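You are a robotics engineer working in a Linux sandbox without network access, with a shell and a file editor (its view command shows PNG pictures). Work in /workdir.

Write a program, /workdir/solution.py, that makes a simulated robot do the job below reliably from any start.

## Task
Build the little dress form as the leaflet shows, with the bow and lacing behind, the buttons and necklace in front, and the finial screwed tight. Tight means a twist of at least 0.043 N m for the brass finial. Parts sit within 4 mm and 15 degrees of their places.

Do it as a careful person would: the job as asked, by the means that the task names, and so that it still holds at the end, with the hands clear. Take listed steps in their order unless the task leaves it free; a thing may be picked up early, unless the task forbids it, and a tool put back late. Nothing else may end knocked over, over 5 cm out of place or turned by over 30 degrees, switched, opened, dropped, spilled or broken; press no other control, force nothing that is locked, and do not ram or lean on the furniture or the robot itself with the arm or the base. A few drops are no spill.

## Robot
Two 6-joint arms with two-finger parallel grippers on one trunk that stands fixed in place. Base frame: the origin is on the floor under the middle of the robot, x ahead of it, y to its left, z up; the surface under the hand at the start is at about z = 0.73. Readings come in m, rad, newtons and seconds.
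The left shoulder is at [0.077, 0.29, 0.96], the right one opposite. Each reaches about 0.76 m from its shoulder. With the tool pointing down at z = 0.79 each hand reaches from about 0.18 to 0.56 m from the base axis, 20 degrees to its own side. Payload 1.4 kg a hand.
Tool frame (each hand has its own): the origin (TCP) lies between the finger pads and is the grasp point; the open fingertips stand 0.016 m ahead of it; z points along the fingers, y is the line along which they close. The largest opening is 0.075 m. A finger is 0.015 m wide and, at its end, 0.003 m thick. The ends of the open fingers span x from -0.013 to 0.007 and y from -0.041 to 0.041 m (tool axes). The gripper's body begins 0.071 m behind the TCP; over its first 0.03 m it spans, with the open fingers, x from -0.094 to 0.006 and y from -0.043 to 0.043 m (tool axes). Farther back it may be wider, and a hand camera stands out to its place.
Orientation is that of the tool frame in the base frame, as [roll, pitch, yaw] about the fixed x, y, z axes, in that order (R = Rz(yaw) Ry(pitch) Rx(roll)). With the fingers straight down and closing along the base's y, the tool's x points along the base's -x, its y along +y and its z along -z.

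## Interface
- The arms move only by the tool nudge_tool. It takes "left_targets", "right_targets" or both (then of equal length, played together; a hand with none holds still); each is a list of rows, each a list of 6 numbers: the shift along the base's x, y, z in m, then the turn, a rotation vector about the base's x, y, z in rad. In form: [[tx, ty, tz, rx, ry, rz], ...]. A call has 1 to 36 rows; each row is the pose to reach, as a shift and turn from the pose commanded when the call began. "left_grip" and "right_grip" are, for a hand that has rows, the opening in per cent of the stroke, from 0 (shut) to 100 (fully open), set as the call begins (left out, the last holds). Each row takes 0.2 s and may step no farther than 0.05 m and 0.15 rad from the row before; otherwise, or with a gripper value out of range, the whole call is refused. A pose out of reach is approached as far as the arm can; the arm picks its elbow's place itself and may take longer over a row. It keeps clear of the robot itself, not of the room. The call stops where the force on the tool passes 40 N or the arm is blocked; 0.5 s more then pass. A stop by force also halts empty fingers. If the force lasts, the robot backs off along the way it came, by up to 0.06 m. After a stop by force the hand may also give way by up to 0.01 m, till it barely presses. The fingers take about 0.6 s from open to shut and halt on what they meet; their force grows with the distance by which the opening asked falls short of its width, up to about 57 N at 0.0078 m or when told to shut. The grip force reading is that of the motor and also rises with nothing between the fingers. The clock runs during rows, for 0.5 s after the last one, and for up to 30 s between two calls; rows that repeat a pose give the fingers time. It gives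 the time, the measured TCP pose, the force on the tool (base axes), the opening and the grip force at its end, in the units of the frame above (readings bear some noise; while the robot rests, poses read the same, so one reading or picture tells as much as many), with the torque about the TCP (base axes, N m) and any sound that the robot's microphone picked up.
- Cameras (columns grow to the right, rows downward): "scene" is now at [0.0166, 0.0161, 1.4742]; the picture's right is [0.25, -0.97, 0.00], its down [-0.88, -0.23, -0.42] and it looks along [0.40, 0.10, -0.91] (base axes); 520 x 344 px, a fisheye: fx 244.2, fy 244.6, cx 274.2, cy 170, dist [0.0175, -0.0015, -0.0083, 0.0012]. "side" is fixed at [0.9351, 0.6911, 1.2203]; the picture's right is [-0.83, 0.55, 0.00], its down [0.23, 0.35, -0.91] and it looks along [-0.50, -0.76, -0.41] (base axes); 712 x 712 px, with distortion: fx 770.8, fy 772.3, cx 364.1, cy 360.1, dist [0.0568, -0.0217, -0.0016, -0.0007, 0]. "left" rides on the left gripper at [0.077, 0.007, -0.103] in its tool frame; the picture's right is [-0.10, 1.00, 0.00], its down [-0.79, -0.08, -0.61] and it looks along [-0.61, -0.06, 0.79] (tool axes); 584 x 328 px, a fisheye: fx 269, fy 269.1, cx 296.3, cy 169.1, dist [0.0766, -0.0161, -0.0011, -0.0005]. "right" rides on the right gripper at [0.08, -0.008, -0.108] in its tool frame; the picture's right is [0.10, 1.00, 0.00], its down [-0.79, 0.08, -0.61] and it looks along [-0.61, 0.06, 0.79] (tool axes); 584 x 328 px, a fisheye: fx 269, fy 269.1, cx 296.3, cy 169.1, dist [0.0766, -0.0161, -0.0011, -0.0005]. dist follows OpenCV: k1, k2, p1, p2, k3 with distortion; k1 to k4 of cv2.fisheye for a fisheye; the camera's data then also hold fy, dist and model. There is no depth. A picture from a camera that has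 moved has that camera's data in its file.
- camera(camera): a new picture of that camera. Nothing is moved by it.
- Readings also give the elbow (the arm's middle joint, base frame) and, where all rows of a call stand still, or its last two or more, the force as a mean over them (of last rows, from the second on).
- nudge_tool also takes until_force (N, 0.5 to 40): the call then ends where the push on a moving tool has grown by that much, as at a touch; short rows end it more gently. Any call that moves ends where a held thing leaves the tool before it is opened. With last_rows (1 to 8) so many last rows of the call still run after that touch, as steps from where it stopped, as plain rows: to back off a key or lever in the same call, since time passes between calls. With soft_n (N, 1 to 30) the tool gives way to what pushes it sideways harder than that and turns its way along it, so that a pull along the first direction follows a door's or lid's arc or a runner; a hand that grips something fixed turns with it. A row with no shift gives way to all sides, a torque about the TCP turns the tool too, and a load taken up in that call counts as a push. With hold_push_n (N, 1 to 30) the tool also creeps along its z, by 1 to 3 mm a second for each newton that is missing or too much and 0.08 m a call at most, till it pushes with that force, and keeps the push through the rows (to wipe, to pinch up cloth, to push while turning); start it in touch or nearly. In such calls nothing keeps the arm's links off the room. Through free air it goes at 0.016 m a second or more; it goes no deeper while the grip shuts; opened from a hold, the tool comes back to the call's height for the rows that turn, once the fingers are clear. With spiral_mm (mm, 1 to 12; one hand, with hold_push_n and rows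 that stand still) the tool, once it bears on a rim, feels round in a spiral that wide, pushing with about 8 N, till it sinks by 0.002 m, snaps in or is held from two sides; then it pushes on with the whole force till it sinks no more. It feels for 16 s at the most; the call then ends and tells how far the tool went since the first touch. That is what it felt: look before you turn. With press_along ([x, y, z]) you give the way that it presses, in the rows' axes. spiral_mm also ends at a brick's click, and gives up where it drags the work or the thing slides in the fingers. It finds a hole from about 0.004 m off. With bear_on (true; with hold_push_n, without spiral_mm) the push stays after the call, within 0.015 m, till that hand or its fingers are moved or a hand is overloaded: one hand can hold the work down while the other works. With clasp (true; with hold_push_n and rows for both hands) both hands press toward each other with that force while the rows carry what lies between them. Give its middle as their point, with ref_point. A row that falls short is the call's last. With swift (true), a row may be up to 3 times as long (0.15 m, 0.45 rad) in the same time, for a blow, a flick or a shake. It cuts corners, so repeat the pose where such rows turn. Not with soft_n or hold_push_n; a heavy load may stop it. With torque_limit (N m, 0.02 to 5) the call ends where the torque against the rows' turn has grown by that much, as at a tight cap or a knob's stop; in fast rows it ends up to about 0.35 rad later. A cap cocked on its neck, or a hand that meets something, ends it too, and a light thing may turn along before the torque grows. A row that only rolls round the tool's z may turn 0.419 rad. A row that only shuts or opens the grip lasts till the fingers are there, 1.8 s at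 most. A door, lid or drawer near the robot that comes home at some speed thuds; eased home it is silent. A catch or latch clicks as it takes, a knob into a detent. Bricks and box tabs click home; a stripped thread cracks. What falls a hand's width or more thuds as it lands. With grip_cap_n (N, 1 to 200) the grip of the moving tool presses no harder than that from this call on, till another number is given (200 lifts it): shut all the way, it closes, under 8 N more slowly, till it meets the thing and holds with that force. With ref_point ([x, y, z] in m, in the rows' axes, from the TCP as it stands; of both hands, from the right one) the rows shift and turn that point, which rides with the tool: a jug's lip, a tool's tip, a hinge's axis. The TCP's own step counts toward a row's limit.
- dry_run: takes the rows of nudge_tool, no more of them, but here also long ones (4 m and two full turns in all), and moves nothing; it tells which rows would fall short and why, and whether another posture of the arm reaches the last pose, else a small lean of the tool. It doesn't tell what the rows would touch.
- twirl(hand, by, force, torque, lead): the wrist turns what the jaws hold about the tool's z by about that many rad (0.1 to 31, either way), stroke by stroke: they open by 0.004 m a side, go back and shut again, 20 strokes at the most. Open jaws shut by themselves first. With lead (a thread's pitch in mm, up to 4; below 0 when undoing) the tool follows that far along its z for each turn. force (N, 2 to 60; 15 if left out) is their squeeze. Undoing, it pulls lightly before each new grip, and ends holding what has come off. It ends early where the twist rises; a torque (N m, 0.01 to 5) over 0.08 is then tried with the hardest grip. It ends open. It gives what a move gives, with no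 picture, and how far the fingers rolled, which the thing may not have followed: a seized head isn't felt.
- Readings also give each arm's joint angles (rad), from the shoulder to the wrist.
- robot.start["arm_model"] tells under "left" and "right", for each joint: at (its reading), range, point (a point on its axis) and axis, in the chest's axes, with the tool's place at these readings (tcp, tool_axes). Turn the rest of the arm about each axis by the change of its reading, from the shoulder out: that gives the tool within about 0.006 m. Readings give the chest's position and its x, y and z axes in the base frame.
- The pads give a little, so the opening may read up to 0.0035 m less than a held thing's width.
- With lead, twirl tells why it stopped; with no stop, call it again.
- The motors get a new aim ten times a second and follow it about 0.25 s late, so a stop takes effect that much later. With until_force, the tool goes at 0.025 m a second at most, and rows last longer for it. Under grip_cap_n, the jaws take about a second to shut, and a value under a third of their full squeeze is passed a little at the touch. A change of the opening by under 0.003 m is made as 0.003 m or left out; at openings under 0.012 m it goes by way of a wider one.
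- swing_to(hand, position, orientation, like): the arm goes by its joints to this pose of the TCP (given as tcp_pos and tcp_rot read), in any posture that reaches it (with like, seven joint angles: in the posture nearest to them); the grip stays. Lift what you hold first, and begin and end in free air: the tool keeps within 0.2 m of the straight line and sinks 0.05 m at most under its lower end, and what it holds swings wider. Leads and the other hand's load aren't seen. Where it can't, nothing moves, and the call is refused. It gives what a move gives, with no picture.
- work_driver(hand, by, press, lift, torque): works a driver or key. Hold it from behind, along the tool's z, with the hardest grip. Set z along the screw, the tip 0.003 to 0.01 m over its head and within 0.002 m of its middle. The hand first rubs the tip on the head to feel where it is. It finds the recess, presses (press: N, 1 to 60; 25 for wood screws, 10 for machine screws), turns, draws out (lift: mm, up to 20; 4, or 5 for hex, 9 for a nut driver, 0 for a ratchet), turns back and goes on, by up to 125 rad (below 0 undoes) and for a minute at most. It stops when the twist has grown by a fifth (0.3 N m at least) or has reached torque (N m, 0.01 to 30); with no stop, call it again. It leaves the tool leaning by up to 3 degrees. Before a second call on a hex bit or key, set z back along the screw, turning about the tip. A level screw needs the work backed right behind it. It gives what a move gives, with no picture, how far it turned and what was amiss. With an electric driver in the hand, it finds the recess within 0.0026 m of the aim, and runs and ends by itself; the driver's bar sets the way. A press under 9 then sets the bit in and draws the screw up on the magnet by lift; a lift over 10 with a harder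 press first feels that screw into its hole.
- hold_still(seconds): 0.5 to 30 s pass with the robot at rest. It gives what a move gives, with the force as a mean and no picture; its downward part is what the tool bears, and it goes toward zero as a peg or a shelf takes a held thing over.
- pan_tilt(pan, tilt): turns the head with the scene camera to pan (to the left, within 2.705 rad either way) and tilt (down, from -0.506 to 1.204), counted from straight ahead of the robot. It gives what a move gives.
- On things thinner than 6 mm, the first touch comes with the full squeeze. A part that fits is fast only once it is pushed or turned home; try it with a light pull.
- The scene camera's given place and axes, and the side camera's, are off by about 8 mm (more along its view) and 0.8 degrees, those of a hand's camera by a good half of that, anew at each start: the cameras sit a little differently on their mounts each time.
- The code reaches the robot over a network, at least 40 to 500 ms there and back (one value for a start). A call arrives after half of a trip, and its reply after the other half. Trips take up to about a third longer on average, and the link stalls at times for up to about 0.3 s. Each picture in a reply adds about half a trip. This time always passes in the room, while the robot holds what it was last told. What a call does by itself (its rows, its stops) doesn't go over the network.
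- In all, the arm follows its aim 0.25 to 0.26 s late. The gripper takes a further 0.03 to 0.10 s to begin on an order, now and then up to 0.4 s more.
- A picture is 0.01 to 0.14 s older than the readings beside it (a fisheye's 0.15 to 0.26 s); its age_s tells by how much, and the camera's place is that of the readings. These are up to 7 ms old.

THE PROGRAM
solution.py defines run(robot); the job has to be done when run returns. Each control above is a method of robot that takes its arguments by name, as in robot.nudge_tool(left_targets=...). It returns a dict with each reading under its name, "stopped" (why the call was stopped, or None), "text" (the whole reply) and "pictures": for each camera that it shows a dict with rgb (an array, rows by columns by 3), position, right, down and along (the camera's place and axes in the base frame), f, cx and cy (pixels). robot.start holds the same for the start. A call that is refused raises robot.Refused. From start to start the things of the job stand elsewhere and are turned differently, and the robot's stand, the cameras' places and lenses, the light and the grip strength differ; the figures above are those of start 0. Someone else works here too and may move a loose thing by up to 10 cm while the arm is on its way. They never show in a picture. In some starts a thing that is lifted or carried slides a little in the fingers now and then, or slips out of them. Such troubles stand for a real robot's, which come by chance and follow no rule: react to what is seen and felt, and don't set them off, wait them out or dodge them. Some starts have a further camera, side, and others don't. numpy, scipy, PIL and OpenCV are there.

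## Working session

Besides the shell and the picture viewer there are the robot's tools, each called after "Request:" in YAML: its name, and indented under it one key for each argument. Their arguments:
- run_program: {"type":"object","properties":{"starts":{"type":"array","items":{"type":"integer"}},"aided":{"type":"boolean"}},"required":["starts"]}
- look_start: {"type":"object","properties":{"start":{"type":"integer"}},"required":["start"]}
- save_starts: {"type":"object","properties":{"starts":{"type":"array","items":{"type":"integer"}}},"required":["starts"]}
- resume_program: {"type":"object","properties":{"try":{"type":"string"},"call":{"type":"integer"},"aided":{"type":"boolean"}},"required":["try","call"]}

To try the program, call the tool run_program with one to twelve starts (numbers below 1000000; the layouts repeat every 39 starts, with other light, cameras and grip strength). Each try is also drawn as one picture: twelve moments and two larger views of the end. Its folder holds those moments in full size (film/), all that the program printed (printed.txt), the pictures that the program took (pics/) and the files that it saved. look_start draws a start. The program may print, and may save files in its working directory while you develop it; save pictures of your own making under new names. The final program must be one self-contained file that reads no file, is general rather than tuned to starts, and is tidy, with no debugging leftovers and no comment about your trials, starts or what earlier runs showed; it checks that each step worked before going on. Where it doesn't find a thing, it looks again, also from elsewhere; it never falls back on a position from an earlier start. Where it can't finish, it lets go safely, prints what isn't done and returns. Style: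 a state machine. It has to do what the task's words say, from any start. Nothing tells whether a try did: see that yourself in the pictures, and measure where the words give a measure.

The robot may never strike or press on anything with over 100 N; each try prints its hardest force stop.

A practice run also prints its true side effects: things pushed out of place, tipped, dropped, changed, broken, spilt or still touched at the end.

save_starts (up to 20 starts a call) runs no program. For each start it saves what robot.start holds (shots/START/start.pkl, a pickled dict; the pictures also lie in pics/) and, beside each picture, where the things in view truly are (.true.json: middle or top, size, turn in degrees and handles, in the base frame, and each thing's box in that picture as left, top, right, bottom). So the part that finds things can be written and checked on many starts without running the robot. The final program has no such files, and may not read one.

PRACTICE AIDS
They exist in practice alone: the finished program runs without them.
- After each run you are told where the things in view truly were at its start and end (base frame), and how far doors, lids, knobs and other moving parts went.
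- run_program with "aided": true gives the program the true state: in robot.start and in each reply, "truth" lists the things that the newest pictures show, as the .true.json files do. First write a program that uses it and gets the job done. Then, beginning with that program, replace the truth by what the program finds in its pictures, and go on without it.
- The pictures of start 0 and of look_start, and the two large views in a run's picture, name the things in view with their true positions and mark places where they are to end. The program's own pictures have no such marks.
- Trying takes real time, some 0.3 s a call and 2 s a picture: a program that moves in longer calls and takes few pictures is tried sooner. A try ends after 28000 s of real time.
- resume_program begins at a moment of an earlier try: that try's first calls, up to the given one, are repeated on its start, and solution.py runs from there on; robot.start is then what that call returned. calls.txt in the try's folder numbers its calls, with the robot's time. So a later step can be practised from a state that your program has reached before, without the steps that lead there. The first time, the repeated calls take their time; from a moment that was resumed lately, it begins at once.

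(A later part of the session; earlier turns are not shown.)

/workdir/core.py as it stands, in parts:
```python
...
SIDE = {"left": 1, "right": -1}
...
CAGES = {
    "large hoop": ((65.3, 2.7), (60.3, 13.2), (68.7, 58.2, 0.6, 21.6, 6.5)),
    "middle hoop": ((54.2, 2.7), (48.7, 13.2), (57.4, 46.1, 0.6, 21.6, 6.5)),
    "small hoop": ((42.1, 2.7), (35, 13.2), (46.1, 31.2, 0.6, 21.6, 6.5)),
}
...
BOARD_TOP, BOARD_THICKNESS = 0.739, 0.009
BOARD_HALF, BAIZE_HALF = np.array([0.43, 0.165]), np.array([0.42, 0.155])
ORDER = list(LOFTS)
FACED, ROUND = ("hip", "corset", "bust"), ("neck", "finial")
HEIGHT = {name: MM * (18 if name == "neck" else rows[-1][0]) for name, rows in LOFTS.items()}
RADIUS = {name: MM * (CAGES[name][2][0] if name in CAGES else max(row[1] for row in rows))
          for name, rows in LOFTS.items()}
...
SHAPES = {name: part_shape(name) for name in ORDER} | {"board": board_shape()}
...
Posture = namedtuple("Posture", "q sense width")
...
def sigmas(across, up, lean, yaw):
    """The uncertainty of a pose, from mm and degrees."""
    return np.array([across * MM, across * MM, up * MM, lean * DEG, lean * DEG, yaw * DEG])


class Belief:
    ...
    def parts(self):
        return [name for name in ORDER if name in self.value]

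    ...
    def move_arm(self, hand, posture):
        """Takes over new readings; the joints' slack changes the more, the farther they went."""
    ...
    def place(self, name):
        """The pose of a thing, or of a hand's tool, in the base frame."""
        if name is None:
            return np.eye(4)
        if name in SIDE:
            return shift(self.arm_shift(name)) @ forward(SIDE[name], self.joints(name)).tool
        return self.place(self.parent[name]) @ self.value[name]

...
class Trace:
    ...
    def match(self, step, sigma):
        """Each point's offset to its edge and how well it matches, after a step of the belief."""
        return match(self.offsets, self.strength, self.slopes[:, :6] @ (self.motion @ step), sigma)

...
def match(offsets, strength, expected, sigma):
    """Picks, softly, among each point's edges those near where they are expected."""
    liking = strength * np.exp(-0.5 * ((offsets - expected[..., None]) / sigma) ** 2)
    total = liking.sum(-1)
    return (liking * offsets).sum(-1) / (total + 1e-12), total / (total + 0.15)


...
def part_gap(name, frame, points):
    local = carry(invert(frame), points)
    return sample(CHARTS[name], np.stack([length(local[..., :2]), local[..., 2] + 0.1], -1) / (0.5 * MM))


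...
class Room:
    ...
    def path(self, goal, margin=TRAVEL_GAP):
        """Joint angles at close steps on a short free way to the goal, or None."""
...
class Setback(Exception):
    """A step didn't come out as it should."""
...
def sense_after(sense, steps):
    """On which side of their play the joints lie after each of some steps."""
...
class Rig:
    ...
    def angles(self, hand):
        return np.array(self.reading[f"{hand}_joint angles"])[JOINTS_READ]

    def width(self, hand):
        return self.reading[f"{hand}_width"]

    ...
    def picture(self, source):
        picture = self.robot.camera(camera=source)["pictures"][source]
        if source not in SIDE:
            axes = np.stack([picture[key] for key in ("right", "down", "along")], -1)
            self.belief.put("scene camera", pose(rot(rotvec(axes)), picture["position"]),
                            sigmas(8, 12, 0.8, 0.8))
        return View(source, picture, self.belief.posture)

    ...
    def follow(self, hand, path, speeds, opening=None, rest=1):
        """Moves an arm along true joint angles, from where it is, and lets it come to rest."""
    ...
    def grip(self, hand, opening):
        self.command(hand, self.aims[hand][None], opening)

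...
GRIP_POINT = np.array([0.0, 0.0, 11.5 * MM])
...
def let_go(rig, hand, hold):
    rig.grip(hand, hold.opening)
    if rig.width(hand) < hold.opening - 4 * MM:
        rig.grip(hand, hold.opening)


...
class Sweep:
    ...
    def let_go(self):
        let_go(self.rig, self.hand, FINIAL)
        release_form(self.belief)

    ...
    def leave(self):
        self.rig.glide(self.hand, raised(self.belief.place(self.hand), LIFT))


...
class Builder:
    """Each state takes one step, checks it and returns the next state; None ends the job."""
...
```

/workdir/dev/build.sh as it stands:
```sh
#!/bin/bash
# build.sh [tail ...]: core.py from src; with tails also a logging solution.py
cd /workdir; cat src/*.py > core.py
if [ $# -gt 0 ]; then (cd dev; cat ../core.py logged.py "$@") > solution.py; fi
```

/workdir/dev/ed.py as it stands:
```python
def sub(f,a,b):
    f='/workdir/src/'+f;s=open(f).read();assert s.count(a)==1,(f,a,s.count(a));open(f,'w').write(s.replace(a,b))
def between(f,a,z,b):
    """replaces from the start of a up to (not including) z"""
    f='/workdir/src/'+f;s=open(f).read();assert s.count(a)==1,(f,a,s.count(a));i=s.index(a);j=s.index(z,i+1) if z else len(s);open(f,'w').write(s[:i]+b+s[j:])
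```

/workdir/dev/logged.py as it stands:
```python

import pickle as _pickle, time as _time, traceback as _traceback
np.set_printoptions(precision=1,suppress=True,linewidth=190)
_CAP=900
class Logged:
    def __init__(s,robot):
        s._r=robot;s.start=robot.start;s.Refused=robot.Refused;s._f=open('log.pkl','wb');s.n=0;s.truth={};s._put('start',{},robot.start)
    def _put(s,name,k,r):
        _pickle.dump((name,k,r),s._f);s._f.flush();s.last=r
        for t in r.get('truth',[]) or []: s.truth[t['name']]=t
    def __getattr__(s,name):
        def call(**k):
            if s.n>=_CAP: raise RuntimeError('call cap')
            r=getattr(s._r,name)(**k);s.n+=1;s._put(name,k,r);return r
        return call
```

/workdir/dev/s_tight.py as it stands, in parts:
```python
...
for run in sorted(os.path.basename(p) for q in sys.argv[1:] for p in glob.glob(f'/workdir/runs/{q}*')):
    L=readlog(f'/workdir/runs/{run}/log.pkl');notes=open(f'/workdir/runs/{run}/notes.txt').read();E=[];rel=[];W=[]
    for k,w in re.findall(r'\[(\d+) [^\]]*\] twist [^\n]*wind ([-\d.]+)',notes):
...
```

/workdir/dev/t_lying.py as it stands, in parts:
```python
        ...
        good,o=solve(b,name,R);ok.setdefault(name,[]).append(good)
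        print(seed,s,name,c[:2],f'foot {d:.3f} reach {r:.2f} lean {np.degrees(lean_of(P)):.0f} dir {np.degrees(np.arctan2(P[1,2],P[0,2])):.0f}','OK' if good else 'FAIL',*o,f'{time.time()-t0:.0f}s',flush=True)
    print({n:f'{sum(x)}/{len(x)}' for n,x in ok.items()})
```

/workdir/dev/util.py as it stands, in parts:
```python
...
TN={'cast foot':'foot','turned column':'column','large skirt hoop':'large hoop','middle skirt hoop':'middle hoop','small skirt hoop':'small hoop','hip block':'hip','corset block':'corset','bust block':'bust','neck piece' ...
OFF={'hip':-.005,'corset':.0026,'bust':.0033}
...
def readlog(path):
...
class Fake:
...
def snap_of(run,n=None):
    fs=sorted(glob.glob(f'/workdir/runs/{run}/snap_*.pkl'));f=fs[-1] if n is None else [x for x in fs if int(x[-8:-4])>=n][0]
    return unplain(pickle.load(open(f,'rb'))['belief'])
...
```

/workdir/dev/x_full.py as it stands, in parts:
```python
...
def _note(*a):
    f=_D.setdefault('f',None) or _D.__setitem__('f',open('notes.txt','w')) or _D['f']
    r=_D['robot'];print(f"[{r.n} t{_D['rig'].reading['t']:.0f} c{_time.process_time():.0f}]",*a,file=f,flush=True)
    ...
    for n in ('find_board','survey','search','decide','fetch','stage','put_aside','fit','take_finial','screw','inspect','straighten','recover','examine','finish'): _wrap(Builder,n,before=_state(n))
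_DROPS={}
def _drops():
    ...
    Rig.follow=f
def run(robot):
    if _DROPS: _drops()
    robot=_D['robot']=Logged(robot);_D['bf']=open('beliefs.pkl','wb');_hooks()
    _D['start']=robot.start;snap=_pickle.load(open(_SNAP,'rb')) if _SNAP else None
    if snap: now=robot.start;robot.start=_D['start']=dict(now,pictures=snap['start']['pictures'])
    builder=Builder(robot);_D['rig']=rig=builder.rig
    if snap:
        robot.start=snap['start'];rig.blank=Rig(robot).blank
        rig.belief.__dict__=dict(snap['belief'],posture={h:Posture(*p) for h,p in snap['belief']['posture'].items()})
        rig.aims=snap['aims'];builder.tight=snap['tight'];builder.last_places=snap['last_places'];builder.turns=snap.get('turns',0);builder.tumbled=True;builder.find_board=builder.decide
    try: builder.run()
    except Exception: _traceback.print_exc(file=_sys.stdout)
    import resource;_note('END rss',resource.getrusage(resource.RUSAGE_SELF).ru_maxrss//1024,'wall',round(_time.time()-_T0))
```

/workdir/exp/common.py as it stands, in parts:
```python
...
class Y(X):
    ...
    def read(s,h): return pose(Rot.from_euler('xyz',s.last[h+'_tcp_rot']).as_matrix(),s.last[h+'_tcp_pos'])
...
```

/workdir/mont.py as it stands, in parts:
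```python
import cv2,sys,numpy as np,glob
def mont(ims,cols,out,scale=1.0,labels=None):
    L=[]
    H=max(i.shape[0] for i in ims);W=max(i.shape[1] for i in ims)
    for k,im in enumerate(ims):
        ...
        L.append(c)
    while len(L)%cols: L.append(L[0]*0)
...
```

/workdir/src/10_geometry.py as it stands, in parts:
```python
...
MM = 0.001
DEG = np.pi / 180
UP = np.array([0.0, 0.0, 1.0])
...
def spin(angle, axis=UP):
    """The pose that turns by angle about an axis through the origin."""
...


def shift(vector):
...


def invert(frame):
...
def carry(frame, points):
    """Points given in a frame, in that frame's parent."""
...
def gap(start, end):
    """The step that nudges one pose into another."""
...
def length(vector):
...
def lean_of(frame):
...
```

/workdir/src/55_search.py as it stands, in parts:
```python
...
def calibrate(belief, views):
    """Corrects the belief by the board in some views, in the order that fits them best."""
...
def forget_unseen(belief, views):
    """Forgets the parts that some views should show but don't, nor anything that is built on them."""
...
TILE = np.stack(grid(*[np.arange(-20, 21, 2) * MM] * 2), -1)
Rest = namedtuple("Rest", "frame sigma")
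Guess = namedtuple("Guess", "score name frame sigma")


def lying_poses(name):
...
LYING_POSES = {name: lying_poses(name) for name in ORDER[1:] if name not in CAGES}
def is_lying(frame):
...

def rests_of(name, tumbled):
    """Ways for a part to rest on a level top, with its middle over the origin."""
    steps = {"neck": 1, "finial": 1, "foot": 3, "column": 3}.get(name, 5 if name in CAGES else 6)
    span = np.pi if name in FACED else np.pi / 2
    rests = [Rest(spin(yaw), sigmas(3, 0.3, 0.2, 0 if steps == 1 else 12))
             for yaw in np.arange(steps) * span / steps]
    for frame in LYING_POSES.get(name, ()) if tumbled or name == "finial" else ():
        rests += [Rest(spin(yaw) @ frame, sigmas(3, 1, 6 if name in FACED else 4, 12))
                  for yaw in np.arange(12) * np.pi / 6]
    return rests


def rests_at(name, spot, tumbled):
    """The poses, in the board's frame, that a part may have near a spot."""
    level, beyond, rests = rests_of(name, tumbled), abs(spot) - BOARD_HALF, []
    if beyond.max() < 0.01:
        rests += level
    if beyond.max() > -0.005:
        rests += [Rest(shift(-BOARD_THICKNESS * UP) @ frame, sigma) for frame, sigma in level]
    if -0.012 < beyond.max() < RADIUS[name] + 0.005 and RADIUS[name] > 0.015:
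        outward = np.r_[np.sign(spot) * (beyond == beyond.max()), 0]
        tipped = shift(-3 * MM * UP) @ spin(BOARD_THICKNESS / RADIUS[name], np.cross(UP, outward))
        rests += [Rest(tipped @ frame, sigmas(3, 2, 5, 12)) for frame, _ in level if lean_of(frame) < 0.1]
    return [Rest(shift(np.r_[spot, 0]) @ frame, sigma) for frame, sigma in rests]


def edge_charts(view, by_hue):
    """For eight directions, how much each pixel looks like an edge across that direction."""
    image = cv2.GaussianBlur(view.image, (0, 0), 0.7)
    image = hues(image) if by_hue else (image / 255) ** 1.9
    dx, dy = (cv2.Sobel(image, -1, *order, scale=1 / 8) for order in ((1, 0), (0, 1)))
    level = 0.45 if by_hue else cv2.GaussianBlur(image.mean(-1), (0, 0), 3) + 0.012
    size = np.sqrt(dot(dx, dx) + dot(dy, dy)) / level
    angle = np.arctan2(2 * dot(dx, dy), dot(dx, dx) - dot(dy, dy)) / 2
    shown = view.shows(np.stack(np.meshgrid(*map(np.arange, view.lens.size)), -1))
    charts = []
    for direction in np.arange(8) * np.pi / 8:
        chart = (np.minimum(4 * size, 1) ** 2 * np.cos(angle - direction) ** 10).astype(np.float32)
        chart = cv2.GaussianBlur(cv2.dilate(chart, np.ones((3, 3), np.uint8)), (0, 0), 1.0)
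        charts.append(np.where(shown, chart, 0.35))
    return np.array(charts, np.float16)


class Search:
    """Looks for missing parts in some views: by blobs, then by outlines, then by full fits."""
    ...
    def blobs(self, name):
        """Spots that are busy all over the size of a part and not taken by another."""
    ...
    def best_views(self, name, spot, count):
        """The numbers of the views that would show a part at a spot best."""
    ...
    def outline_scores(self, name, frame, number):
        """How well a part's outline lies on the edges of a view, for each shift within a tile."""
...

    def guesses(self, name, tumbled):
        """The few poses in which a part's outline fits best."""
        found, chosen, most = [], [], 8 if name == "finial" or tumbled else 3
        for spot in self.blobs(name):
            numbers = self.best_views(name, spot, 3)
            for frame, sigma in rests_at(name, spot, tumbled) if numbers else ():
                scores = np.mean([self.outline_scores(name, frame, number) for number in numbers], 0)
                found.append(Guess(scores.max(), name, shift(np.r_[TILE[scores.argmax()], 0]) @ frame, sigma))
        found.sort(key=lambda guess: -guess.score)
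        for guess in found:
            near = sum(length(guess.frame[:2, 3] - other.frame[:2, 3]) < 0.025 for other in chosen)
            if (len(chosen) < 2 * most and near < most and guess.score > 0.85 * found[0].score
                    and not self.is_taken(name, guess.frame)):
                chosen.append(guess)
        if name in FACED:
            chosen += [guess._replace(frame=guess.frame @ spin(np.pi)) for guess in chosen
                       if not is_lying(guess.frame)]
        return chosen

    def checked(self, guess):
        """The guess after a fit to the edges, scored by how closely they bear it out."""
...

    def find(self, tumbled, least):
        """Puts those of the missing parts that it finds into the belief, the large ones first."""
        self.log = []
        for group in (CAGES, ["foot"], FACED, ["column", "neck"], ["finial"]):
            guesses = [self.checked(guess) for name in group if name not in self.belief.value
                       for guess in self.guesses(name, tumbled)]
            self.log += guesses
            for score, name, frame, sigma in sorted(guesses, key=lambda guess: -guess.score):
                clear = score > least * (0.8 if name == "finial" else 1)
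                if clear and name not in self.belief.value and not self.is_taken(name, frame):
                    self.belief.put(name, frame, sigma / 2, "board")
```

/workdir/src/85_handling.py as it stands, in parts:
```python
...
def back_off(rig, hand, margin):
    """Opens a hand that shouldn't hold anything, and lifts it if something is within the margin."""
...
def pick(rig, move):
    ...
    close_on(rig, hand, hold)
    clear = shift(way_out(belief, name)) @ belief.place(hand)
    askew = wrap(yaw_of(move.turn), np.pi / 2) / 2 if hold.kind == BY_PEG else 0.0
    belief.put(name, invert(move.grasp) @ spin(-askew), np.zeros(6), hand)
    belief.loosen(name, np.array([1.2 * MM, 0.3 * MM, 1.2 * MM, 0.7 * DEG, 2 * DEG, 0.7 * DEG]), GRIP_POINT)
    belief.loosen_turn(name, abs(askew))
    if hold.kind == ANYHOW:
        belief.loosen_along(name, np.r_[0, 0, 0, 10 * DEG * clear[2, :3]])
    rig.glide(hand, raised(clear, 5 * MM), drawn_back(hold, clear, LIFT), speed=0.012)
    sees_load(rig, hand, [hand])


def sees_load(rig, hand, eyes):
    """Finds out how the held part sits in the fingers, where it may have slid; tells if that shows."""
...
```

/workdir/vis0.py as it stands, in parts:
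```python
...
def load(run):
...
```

```bash
cd /workdir/dev && export OMP_NUM_THREADS=1 && python3 - <<'EOF'
from util import *
import glob,collections
S=collections.defaultdict(list)
for f in sorted(glob.glob('/workdir/runs/03[0-3]_*/beliefs.pkl')):
    rec=[]
    with open(f,'rb') as fh:
        while True:
            try: rec.append(pickle.load(fh))
            except Exception: break
    cur={}
    for n,hand,b in rec+[(0,None,{'parent':{},'value':{}})]:
        held={m:p for m,p in b['parent'].items() if m in ORDER and p in SIDE}
        for m in list(cur):
            if m not in held:
                seq=cur.pop(m)
                if len(seq)>1:
                    A,B=seq[0][1],seq[-1][1]
                    g=carry(invert(A),GRIP_POINT);d=(carry(B,g)-GRIP_POINT)*1000;r=gap(A,B)[3:]*57.3
                    S[m].append((f[14:26],seq[0][0],*d,*r,carry(invert(B),GRIP_POINT)[2]*1000-HEIGHT[m]*1000))
        for m in held: cur.setdefault(m,[]).append((n,b['value'][m]))
for m in ORDER[1:]:
    X=np.array([x[2:] for x in S[m]]);print(m,len(X),'median',np.median(X,0),'mad',np.median(abs(X-np.median(X,0)),0))
    for x in S[m]:
        if length(np.array(x[2:5]))>2 or abs(x[6])>4: print('     ',x[0],x[1],np.array(x[2:]))
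EOF
```

```text
column 25 median [ 0.09 -0.49  0.16 44.47  0.57 77.97  8.67] mad [0.31 0.47 0.47 0.55 0.49 0.43 0.53]
      032_start12/ 62 [ -2.17  -0.06   1.83  90.04   1.47 155.69   8.71]
large hoop 22 median [ 0.11 -0.28  0.34 56.97 -0.11 69.59  8.71] mad [0.28 0.33 0.42 6.06 0.24 4.51 0.55]
      032_start6/b 171 [-1.41  2.59  1.79 73.44 -0.78 50.81  9.49]
middle hoop 23 median [-0.04 -0.2   0.25 44.62  0.23 77.9   8.51] mad [ 0.46  0.13  0.61 44.27  0.55 77.78  0.29]
      030_start71/ 132 [   1.73   -0.23   -0.97  -90.32   -2.09 -155.24    8.33]
small hoop 22 median [ 0.28 -0.69 -0.17 44.56 -0.23 78.36  8.25] mad [0.21 0.38 0.25 0.24 0.41 0.1  0.47]
hip 27 median [-0.06 -0.07  0.84 -0.07 -0.82 -0.29  8.9 ] mad [0.2  0.07 0.46 0.3  0.56 0.41 0.55]
corset 27 median [ 0.05 -0.02 -0.28 -0.05  0.21  0.1   8.24] mad [0.18 0.05 0.26 0.24 0.18 0.25 0.39]
bust 37 median [-0.01 -0.07  0.21 -0.23  0.05 -0.09  8.59] mad [0.2  0.08 0.5  0.56 0.46 0.47 0.76]
      030_start76/ 252 [-0.82 -0.25  1.97 -0.36  0.74 -0.38 11.02]
neck 24 median [ 1.7  -0.59 -1.27 54.81 -0.08 74.29 -7.43] mad [ 0.86  0.58  0.88 39.63  0.62 59.53  0.5 ]
      030_start58/ 290 [   4.12    0.09   -3.56  -97.02    1.14 -135.34   -7.93]
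      030_start62/ 313 [  3.72  -1.15  -2.99  96.84   0.44 132.19  -7.31]
      030_start67/ 268 [ 1.43 -0.71 -1.25 68.04 -1.44 79.98 -8.04]
      030_start76/ 282 [  2.    -1.08  -1.41  65.39   0.76 116.82  -8.03]
      031_start4/b 342 [   1.6    -0.13   -1.3   -87.85   -1.43 -151.09   -7.76]
      031_start67/ 279 [ 1.53 -2.5  -0.84 57.82 -0.92 68.59 -6.55]
      031_start9/b 315 [   3.84    0.79   -3.35 -107.13   -1.42 -128.67   -6.52]
      032_start11/ 264 [   1.8     0.63   -0.9  -102.73   -1.48 -122.42   -6.8 ]
      032_start12/ 297 [ 1.15 -1.87  0.08 56.57 -0.3  81.21 -7.19]
      032_start14/ 265 [  2.12  -0.52  -1.41  77.47  -0.67 135.44  -7.31]
      032_start6/b 344 [   3.36    0.01   -2.94 -110.12    0.03 -132.09   -8.01]
      032_start9/b 325 [   3.36    0.68   -2.99 -107.99   -0.7  -127.91   -7.82]
      033_start14/ 367 [  2.73  -1.58  -2.34  62.41   0.79 109.57  -7.71]
      033_start16/ 322 [ 3.51 -1.6  -3.95 65.86 -0.29 94.48 -9.45]
      033_start20/ 266 [  2.67  -0.98  -1.82  92.03   1.47 111.58  -7.07]
      033_start8/b 395 [   3.09    0.6    -2.14  -89.81   -0.17 -128.74   -6.92]
finial 51 median [  0.77  -0.    -1.28   0.05  -0.33   0.05 -13.35] mad [0.88 0.11 1.21 0.78 1.01 0.62 0.82]
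      030_start46/ 287 [   2.59    0.19   -3.    -88.28    0.06 -121.36  -13.32]
      030_start58/ 324 [   1.65    0.38   -1.34  -67.69   -0.44 -116.76  -12.44]
      030_start62/ 344 [   3.61    0.61   -4.07  -85.33   -0.76 -123.35  -14.5 ]
      030_start67/ 38 [  1.04  -0.04  -1.02   0.14   8.81   0.11 -14.41]
      030_start67/ 298 [  3.    -0.98  -4.02 120.31   1.3   89.68 -13.32]
      030_start71/ 296 [   1.64    0.65   -2.03  -89.2     0.23 -101.32  -13.2 ]
      030_start76/ 57 [  1.36  -0.08  -1.83   0.53   1.47   0.67 -14.9 ]
      031_start3/b 353 [   2.32    0.96   -2.55 -110.16    0.61 -101.72  -13.03]
      031_start4/b 378 [  1.96  -1.13  -2.15  97.14  -1.51  93.72 -12.43]
      031_start67/ 309 [  3.65  -1.17  -4.97 115.41  -1.39  95.85 -13.25]
      031_start8/b 383 [  2.26  -1.8   -2.94 106.03  -0.06  83.63 -13.67]
      031_start9/b 39 [ -0.09   0.06  -0.72   0.27  -4.8    0.31 -12.94]
      031_start9/b 359 [  2.22  -1.09  -2.84 118.93   0.25  91.44 -13.84]
      032_start11/ 294 [  4.18  -1.31  -3.48 103.64   1.82 108.47 -12.23]
      032_start12/ 335 [  3.63  -1.04  -4.28 108.01   0.45 104.19 -14.17]
      032_start14/ 299 [  -0.78    0.58    2.68  -78.98    1.94 -109.42  -11.52]
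      032_start6/b 88 [  0.69   0.05  -1.59   0.37   4.2    0.23 -14.59]
      032_start6/b 376 [   2.09    0.7    -2.49 -115.21   -1.24  -95.97  -12.38]
      032_start9/b 360 [  3.22  -1.07  -4.25 117.29  -0.34  93.48 -13.42]
      033_start14/ 38 [  1.64   0.06  -2.73  -0.29  -1.88  -0.21 -15.32]
      033_start14/ 408 [   1.91    0.37   -2.5   -70.24    0.46 -115.18  -13.14]
      033_start15/ 38 [  3.66   0.09  -4.46  -0.79  20.8   -2.37 -18.2 ]
      033_start15/ 300 [   1.2    -0.26   -1.94  -76.48   -0.41 -128.99  -13.8 ]
      033_start16/ 362 [  1.77  -1.17  -1.58  64.29  -0.33  62.85 -13.65]
      033_start20/ 298 [   3.43    0.84   -3.74 -106.51   -0.44 -105.68  -13.94]
      033_start8/b 426 [  4.03  -1.99  -5.33 116.02  -0.92  95.19 -13.37]
```

```bash
cd /workdir/dev && cat t_find.py | head -60; sed -n 60,140p util.py; cat ../src/34_parts.py
```

```text
from util import *
def terr(b,n,T):
    Bt=tpose(T['board']);A=invert(Bt)@tpose(T[n]);X=b.value[n];e=err(A,X)
    per=360 if n in FACED else 90
    if n=='finial':
        c=invert(Bt)@shift(np.array(T[n]['centre']));m=carry(X,.011*UP)
        return f"{length(m[:2]-c[:2,3])*1000:.1f}mm lean{lean_of(X)*57.3:.0f}/{T[n]['tilt']:.0f} dy{wrap(np.arctan2(X[1,2],X[0,2])-np.radians(T[n]['yaw']-T['board']['yaw']))*57.3:.0f}"
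    return f"{length(e[:2]):.1f}mm {wrap(np.degrees(yaw_of(X)-yaw_of(A)),per) if n!='neck' else 0:.0f}d"+(f" lean{lean_of(X)*57.3:.0f}/{T[n]['tilt']:.0f}" if T[n]['tilt']>1 or lean_of(X)>.03 else '')
if __name__=='__main__':
  for run in sys.argv[1:] or SURVEYS:
    b,V,T=survey_of(run);t0=time.time();calibrate(b,V);t1=time.time();S=Search(b,V);t2=time.time();log=[]
    S.find(False,.5);log=S.log
    t3=time.time();print(run,f'{t1-t0:.1f} {t2-t1:.1f} {t3-t2:.1f}')
    found={n:b.value[n] for n in b.parts()}
    for v in V: track(b,v)
    o=[]
    for n in ORDER:
        G=[g for g in log if g.name==n]
        if n not in b.value: o.append(f'{n} MISSING {max([g.score for g in G]+[0]):.2f}');continue
        far=[g.score for g in G if length(g.frame[:2,3]-found[n][:2,3])>.02];flip=[g.score for g in G if length(g.frame[:2,3]-found[n][:2,3])<.02 and length(gap(g.frame,found[n])[3:])>1.6 and n in FACED+('finial',)]
        o.append(f"{n[:3]} {max(g.score for g in G if g.frame is found[n]):.2f}"+(f"/o{max(far):.2f}" if far else '')+(f"/f{max(flip):.2f}" if flip else '')+' '+terr(b,n,T))
    print('    ',' | '.join(o))
class Replay:
    class Refused(Exception): pass
    def __init__(s,run): s.L=readlog(f'/workdir/runs/{run}/log.pkl');s.start=s.L[0][2];s.i=0;s.truth={};s.off=0;s._t(s.start)
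    def _t(s,r):
        for t in r.get('truth',[]) or []: s.truth[TN.get(t['name'],t['name'])]=t
    def __getattr__(s,name):
        def call(**k):
            s.i+=1
            if s.i>=len(s.L): raise End('log ends')
            n,kk,r=s.L[s.i]
            if n!=name or k.get('camera')!=kk.get('camera'): raise End(f'diverged at {s.i}: {name} {k.get("camera")} vs {n} {kk.get("camera")}')
            s._t(r);return r
        return call
def survey_of(run):
    """belief after the head pictures, hand views and truth of a survey log"""
    L=readlog(f'/workdir/runs/{run}/log.pkl');f=Fake(L[0][2]);rig=Rig(f);b=rig.belief;V=[];T={}
    for name,k,r in L:
        for t in r.get('truth',[]) or []: T.setdefault(TN.get(t['name'],t['name']),t)
        if 't' in r:
            rig.reading=r
            for h in SIDE:
                q=rig.angles(h);b.move_arm(h,Posture(q,sense_after(b.posture[h].sense,[q-b.posture[h].q])[-1],rig.width(h)))
        if name=='camera':
            f.start=r;v=rig.picture(k['camera'])
            if v.hand: V.append(v)
            elif not V: find_board(b,v)
            if len(V)==10: break
    return b,V,T
import glob,os
SURVEYS=sorted(os.path.basename(p) for p in glob.glob('/workdir/runs/02[34]_*'))
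def crop(b,v,point,half=40,s=4,names=(),gamma=.8):
    """enlarged crop round a world point, with the outlines of some things"""
    v.aim(b);u=v.pixels(point);M=np.array([[s,0,(half-u[0])*s],[0,s,(half-u[1])*s]])
    im=cv2.warpAffine((255*(v.image[:,:,::-1]/255.)**gamma).astype(np.uint8),M,(2*half*s,)*2,flags=cv2.INTER_CUBIC)
    fr={n:b.place(n) for n in b.parts()}
    for n in names:
        if n not in b.value: continue
        t=Trace(v,b,n);t.drop_hidden(v,fr)
        if len(t)<3: continue
        t.link(b,b.motion(v.camera));t.measure(v,3);w=t.match(np.zeros(len(b.cov)),.8)[1]
        for p,ww in zip(t.pixels,w): cv2.circle(im,tuple(np.round((M@np.r_[p,1])*8).astype(int)),9,(0,255,0) if ww>.5 else (0,0,255),-1,cv2.LINE_AA,3)
    return im
def unplain(d):
    b=object.__new__(Belief);b.__dict__=dict(d,posture={h:Posture(*p) for h,p in d['posture'].items()});return b
def looks_of(run):
    """{call number: (belief after the look, view)} of a full run"""
    L=readlog(f'/workdir/runs/{run}/log.pkl');out={}
    for n,hand,d in readlog(f'/workdir/runs/{run}/beliefs.pkl'):
        b=unplain(d);v=View(hand,L[n][2]['pictures'][hand],b.posture);v.truth={TN[t['name']]:t for t in L[n][2].get('truth',[]) or [] if t['name'] in TN};out[n]=(b,v)
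    return out
def snap_of(run,n=None):
    fs=sorted(glob.glob(f'/workdir/runs/{run}/snap_*.pkl'));f=fs[-1] if n is None else [x for x in fs if int(x[-8:-4])>=n][0]
    return unplain(pickle.load(open(f,'rb'))['belief'])
def twist_looks(run):
    out=[]
    for k,d,hand,image,lens,truth in pickle.load(open(f'/tmp/tw_{run}.pkl','rb')):
        b=unplain(d);v=object.__new__(View);v.__dict__=dict(hand=hand,camera=hand+' camera',image=image.astype(np.float32),lens=lens,postures=dict(b.posture),masks=[],truth=truth);v.aim(b);out.append((k,b,v))
    return out
TW=sorted(os.path.basename(p)[3:-4] for p in glob.glob('/tmp/tw_*.pkl'))
FIN=sorted(os.path.basename(p)[4:-4] for p in glob.glob('/tmp/fin_*.pkl'))
def fin_looks(run):
    """[(call, belief after, view)] from the fetch of the finial to its first stroke"""
    D=pickle.load(open(f'/tmp/fin_{run}.pkl','rb'));out=[]
    for n,name,k,r in D['log']:
        if name=='camera' and n in D['beliefs'] and n<=D['span'][1]:
            h,d=D['beliefs'][n];b=unplain(d);v=View(h,r['pictures'][h],b.posture);v.truth={TN[t['name']]:t for t in r.get('truth',[]) or [] if t['name'] in TN};v.aim(b);out.append((n,b,v))
    return out
BOARD_TOP, BOARD_THICKNESS = 0.739, 0.009
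BOARD_HALF, BAIZE_HALF = np.array([0.43, 0.165]), np.array([0.42, 0.155])

ORDER = list(LOFTS)
FACED, ROUND = ("hip", "corset", "bust"), ("neck", "finial")
HEIGHT = {name: MM * (18 if name == "neck" else rows[-1][0]) for name, rows in LOFTS.items()}
RADIUS = {name: MM * (CAGES[name][2][0] if name in CAGES else max(row[1] for row in rows))
          for name, rows in LOFTS.items()}


def part_shape(name):
    shape = Shape(LOFTS[name])
    if name not in ("neck", "finial"):
        shape.with_peg(HEIGHT[name] / MM, *PEG)
    return shape.with_cage(*CAGES[name]) if name in CAGES else shape


def board_shape():
    shape = Shape()
    for out in np.array([(1, 0, 0), (0, 1, 0), (-1, 0, 0), (0, -1, 0)]):
        half, along = np.r_[BAIZE_HALF, 0] / MM, np.cross(UP, out)
        shape.with_line([out * half + way * along * (half - 12) for way in (-1, 1)], out, UP, RIM, 8.0)
    return shape


def finger_shape(width):
    shape = Shape()
    for side, edges in FINGER_EDGES.items():
        pad, back = (np.add(edge, (0, width / MM / 2, 0)) * (1, side, 1) for edge in edges)
        shape.with_line(pad, (0, -side, 0), (0.6, 0, -0.8))
        shape.with_line(back, (0, side, 0), (0.6, 0, -0.8))
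        shape.with_line([pad[0], back[0]], (0.8, 0, 0.6), (0.6, 0, -0.8), step=1.0)
    return shape


SHAPES = {name: part_shape(name) for name in ORDER} | {"board": board_shape()}
```

```bash
cd /workdir/dev && python3 - <<'EOF'
from ed import *
sub('55_search.py','''def edge_charts(view, by_hue):''','''def askew_rests(name):
    """Poses of any slant in which a part may lean on another, with its middle over the origin."""
    step, most = (8 * DEG, 36 * DEG) if name in CAGES else (20 * DEG, 170 * DEG)
    turns = turns_of(name)[::2 if name in CAGES else 1]
    frames = np.concatenate([spin(lean, (np.cos(heading), np.sin(heading), 0)) @ turns
                             for lean in np.arange(step, most, step)
                             for heading in np.linspace(0, 2 * np.pi, int(7 * np.sin(lean) / step), endpoint=False)])
    frames = frames @ shift(-HEIGHT[name] / 2 * UP)
    frames = shift(np.outer(2 * MM - carry(frames, SHAPES[name].edges[:, :3])[..., 2].min(-1), UP)) @ frames
    return [Rest(frame, sigmas(3, 4, step / DEG / 2, 15)) for frame in frames]


def edge_charts(view, by_hue):''')
between('55_search.py','def rests_of(name, tumbled):','''    for frame in LYING_POSES.get''','''def turns_of(name):
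    """Turns about a part's axis that take it through all its looks from afar."""
    steps = {"neck": 1, "finial": 1, "foot": 3, "column": 3}.get(name, 5 if name in CAGES else 6)
    return spin(np.arange(steps) * (np.pi if name in FACED else np.pi / 2) / steps)


def rests_of(name, tumbled):
    """Ways for a part to rest on a level top, with its middle over the origin."""
    rests = [Rest(turn, sigmas(3, 0.3, 0.2, 0 if name in ROUND else 12)) for turn in turns_of(name)]
''')
between('55_search.py','''def rests_at(name, spot, tumbled):''','''def askew_rests''','''def rests_at(name, spot, tumbled):
    """The ways for a part to rest near a spot, which may be on the board's rim or beyond it."""
    level, beyond, rests = rests_of(name, tumbled), abs(spot) - BOARD_HALF, []
    if beyond.max() < 0.01:
        rests += level
    if beyond.max() > -0.005:
        rests += [Rest(shift(-BOARD_THICKNESS * UP) @ frame, sigma) for frame, sigma in level]
    if -0.012 < beyond.max() < RADIUS[name] + 0.005 and RADIUS[name] > 0.015:
        outward = np.r_[np.sign(spot) * (beyond == beyond.max()), 0]
        tipped = shift(-3 * MM * UP) @ spin(BOARD_THICKNESS / RADIUS[name], np.cross(UP, outward))
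        rests += [Rest(tipped @ frame, sigmas(3, 2, 5, 12)) for frame, _ in level if lean_of(frame) < 0.1]
    return rests


''')
between('55_search.py','''    def guesses(self, name, tumbled):''','''        found.sort(''','''    def is_crowded(self, name, spot):
        """Whether a part near a spot could touch one that has been found."""
        point = carry(self.board, np.r_[spot, 0.01])
        return any(part_gap(other, self.belief.place(other), point) < RADIUS[name] + 0.015
                   for other in self.belief.parts())

    def guesses(self, name, options, most):
        """Of some spots, each with its rests, the few poses in which a part's outline fits best."""
        found, chosen = [], []
        for spot, rests in options:
            numbers = self.best_views(name, spot, 3)
            for frame, sigma in rests if numbers else ():
                frame = shift(np.r_[spot, 0]) @ frame
                scores = np.mean([self.outline_scores(name, frame, number) for number in numbers], 0)
                found.append(Guess(scores.max(), name, shift(np.r_[TILE[scores.argmax()], 0]) @ frame, sigma))
''')
sub('55_search.py','''        if name in FACED:
            chosen += [guess._replace(frame=guess.frame @ spin(np.pi)) for guess in chosen
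                       if not is_lying(guess.frame)]
        return chosen
''','''        if name in FACED:
            chosen += [guess._replace(frame=guess.frame @ spin(np.pi)) for guess in chosen]
        return [self.checked(guess) for guess in chosen]
''')
between('55_search.py','''    def find(self, tumbled, least):''','''            self.log += guesses''','''    def candidates(self, name, tumbled):
        """Checked guesses for a part; one that may have tumbled is also tried leaning on others."""
        spots = self.blobs(name)
        options = [(spot, rests_at(name, spot, tumbled)) for spot in spots]
        guesses = self.guesses(name, options, 8 if name == "finial" or tumbled else 3)
        if tumbled and name != "foot" and not any(guess.score > SURELY_FOUND for guess in guesses):
            rests = askew_rests(name)
            guesses += self.guesses(name, [(spot, rests) for spot in spots if self.is_crowded(name, spot)][:6], 8)
        return guesses

    def find(self, tumbled, least):
        """Puts those of the missing parts that it finds into the belief, the large ones first."""
        self.log = []
        for group in (CAGES, ["foot"], FACED, ["column", "neck"], ["finial"]):
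            guesses = [guess for name in group if name not in self.belief.value
                       for guess in self.candidates(name, tumbled)]
''')
sub('55_search.py','''Guess = namedtuple("Guess", "score name frame sigma")
''','''Guess = namedtuple("Guess", "score name frame sigma")
SURELY_FOUND = 0.62
''')
sub('85_handling.py','''speed=0.012)
    sees_load(rig, hand, [hand])
''','''speed=0.012)
    sees_load(rig, hand, [hand])
    back_off(rig, hand, 0.0)
''')
EOF
cat > t_search.py <<'EOF'
from util import *
import re
def searches(run):
    """(call, state) of the searches and later surveys of a run"""
    return [(int(m[1]),m[2]) for l in open(f'/workdir/runs/{run}/notes.txt') if (m:=re.match(r'\[(\d+) .*STATE (search|survey)',l)) and int(m[1])>10]
def search_case(run,n,L=None):
    L=L or readlog(f'/workdir/runs/{run}/log.pkl');f=Fake(L[0][2]);rig=Rig(f)
    end=[int(m[1]) for l in open(f'/workdir/runs/{run}/notes.txt') if (m:=re.match(r'\[(\d+) .*\] found',l)) and int(m[1])>n]
    if not end: return None
    k=max(int(x[-8:-4]) for x in glob.glob(f'/workdir/runs/{run}/snap_*.pkl') if int(x[-8:-4])<=n)
    rig.belief=b=snap_of(run,k);V=[];T={}
    for name,kk,r in L[k+1:end[0]+1]:
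        for t in r.get('truth',[]) or []: T[TN.get(t['name'],t['name'])]=t
        if 't' in r:
            rig.reading=r
            for h in SIDE:
                q=rig.angles(h);b.move_arm(h,Posture(q,sense_after(b.posture[h].sense,[q-b.posture[h].q])[-1],rig.width(h)))
        if name=='camera': f.start=r;V.append(rig.picture(kk['camera']))
    return b,V,T
def report(b,n,T,X=None):
    F=b.place(n) if X is None else b.place('board')@X
    h=HEIGHT[n]+(0 if n=='finial' else .008 if n=='neck' else .011);c=carry(F,np.array([0,-OFF.get(n,0),h/2]))
    ref=[m for m in ('foot',) if m in T and m in b.value and m!=n]
    o=(b.place('foot')[:2,3]-T['foot']['centre'][:2]) if ref else np.zeros(2)
    return f"{(c-np.r_[o,0]-T[n]['centre'])*1000} lean {lean_of(F)*57.3:.0f}/{T[n]['tilt']}" if n in T else 'no truth'
if __name__=='__main__':
  for arg in sys.argv[1:]:
    run,*which=arg.split(':');L=readlog(f'/workdir/runs/{run}/log.pkl')
    for n,state in searches(run):
        if which and str(n) not in which: continue
        case=search_case(run,n,L)
        if not case: continue
        b,V,T=case;t0=time.time()
        if state=='survey': calibrate(b,V)
        forget_unseen(b,V);missing=[m for m in ORDER if m not in b.value]
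        S=Search(b,V);S.find(True,.5)
        for m in missing:
            G=sorted([g for g in S.log if g.name==m],key=lambda g:-g.score)
            print(run,n,state,m,'FOUND' if m in b.value else 'MISSING',T.get(m,{}).get('centre'),f'{time.time()-t0:.0f}s',flush=True)
            for g in G[:3]: print(f'     {g.score:.2f}',report(b,m,T,g.frame))
EOF
cd .. && bash dev/build.sh x_full.py && cd dev && export OMP_NUM_THREADS=1 OPENBLAS_NUM_THREADS=1 && (python3 t_search.py 033_start18 > /tmp/p1.txt 2>&1 & python3 t_search.py 033_start8 033_start14 032_start9 032_start6 032_start8:279:280:281:282 > /tmp/p2.txt 2>&1; wait); cat /tmp/p1.txt /tmp/p2.txt
```

```text
033_start18 119 search large hoop FOUND [0.5, 0.001, 0.771] 13s
     0.71 [-1.65  0.6  -0.4 ] lean 14/14
     0.71 [-1.61  0.71 -0.39] lean 14/14
     0.71 [-1.36  0.66 -0.26] lean 14/14
033_start18 128 survey large hoop FOUND [0.5, 0.001, 0.771] 26s
     0.74 [-0.71  1.05  0.04] lean 14/14
     0.73 [-0.76  0.98 -0.08] lean 14/14
     0.72 [-0.87  1.06  0.26] lean 14/14
033_start18 150 survey large hoop FOUND [0.5, 0.001, 0.771] 26s
     0.76 [0.09 0.61 0.72] lean 14/14
     0.76 [0.16 0.93 0.42] lean 14/14
     0.75 [0.37 0.75 0.35] lean 14/14
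033_start18 178 survey large hoop FOUND [0.5, 0.001, 0.771] 27s
     0.72 [ 1.09  0.89 -0.41] lean 14/14
     0.72 [ 0.99  0.42 -0.59] lean 14/14
     0.71 [ 0.61  0.99 -0.24] lean 14/14
033_start18 206 survey large hoop FOUND [0.5, 0.001, 0.771] 19s
     0.74 [-0.32  1.03  0.4 ] lean 13/14
     0.74 [-0.37  0.93  0.36] lean 13/14
     0.74 [-0.06  1.03 -0.18] lean 13/14
033_start8 115 search large hoop FOUND [0.558, 0.019, 0.755] 4s
     0.76 [ 0.7  -0.18  0.36] lean 0/0
     0.63 [ 0.7  -0.3   0.35] lean 0/0
033_start8 281 search bust FOUND [0.533, 0.151, 0.75] 10s
     0.81 [ 0.85 -1.25 -0.42] lean 117/115
     0.80 [ 0.83 -1.66 -0.39] lean 117/115
     0.80 [ 0.83 -1.66 -0.39] lean 117/115
033_start8 351 search bust FOUND [0.305, -0.156, 0.761] 6s
     0.74 [ 0.64 -0.16  0.58] lean 0/0
     0.74 [ 0.64 -0.16  0.58] lean 0/0
     0.74 [ 0.53 -0.27  0.58] lean 0/0
033_start14 78 search foot FOUND [0.381, -0.112, 0.752] 3s
     0.80 [-5.7  -4.4   0.63] lean 0/0
     0.80 [-6.14 -4.57  0.67] lean 0/0
     0.79 [-6.09 -4.56  0.65] lean 0/0
033_start14 313 search bust FOUND [0.573, 0.188, 0.761] 8s
     0.76 [ 2.38 -2.4  -0.02] lean 0/0
     0.76 [ 2.38 -2.4  -0.02] lean 0/0
     0.76 [ 2.44 -2.54 -0.02] lean 0/0
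032_start9 62 search bust FOUND [0.673, 0.241, 0.761] 7s
     0.67 [-0.01  0.16  0.36] lean 0/0
     0.67 [-0.01  0.16  0.36] lean 0/0
     0.67 [-0.01  0.16  0.36] lean 0/0
032_start9 281 search bust FOUND [0.331, -0.205, 0.761] 10s
     0.71 [-0.25 -0.81  0.69] lean 0/0
     0.71 [-0.15 -1.2   0.69] lean 0/0
     0.71 [-0.13 -1.13  0.69] lean 0/0
032_start6 63 search finial FOUND [0.512, 0.04, 0.748] 3s
     0.69 [-0.3   0.17 -0.18] lean 90/90
     0.68 [-0.59  0.01 -0.11] lean 90/90
     0.53 [-0.46  0.79 -0.  ] lean 88/90
032_start6 300 search bust FOUND [0.406, -0.247, 0.761] 6s
     0.68 [-1.32 -1.2   0.92] lean 0/0
     0.68 [-0.92 -1.16  0.91] lean 0/0
     0.68 [-0.92 -1.16  0.91] lean 0/0
```

```bash
cd /workdir && python3 - <<'EOF'
s=open('dev/x_full.py').read()
a=s.index('_DROPS={');b=s.index('def run(robot)')
s=s[:a]+'''_DROPS={60:{'large hoop':[.9],'middle hoop':[.6],'small hoop':[.8],'bust':[.7,.85]},
 61:{'column':[.85],'middle hoop':[.85],'small hoop':[.55],'bust':[None,.6,.8],'neck':[.8]},
 64:{'hip':[None,.7],'corset':[.8],'bust':[None,.9,.5]},
 66:{'large hoop':[.65],'hip':[.85],'corset':[.6],'bust':[.75,.65]},
 68:{'bust':[.5,.8,None,.7],'neck':[.6],'finial':[.85]},
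 69:{'finial':[.5],'bust':[None,.65,.95],'corset':[.9],'neck':[.95]}}
_STOP_AT_SCREW=True
def _drops():
    import os
    todo={n:list(x) for n,x in _DROPS.get(int(os.getcwd().split('start')[-1].split('_')[0]),{}).items()};follow=Rig.follow
    def f(rig,hand,path,speeds,opening=None,rest=1):
        name=rig.belief.held(hand)
        to_seat=any(x.name=='line_up' for x in _traceback.extract_stack())
        if not todo.get(name) or len(path)<30 or np.ndim(speeds)==0: return follow(rig,hand,path,speeds,opening,rest)
        if todo[name][0] is None or (not to_seat and todo[name][0]>.55):
            if todo[name][0] is None: todo[name].pop(0)
            return follow(rig,hand,path,speeds,opening,rest)
        k=min(max(int(todo[name].pop(0)*len(path)),3),len(path)-4)
        follow(rig,hand,path[:k],speeds[:k],None,0);_note('DROP',name,(rig.belief.place(name)[:3,3]-rig.belief.place('foot')[:3,3])*1000)
        follow(rig,hand,path[k:k+4],speeds[k:k+4],rig.width(hand)+.008,0);rig.grip(hand,0.)
        raise Setback('the arm stopped: a held thing left the tool')
    Rig.follow=f
    if _STOP_AT_SCREW: Builder.screw=lambda s:s.sweep.let_go() or s.sweep.leave()
'''+s[b:]
open('dev/x_full.py','w').write(s)
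EOF
bash dev/build.sh x_full.py && python3 -c "import solution"
```

```text
(no output)
```

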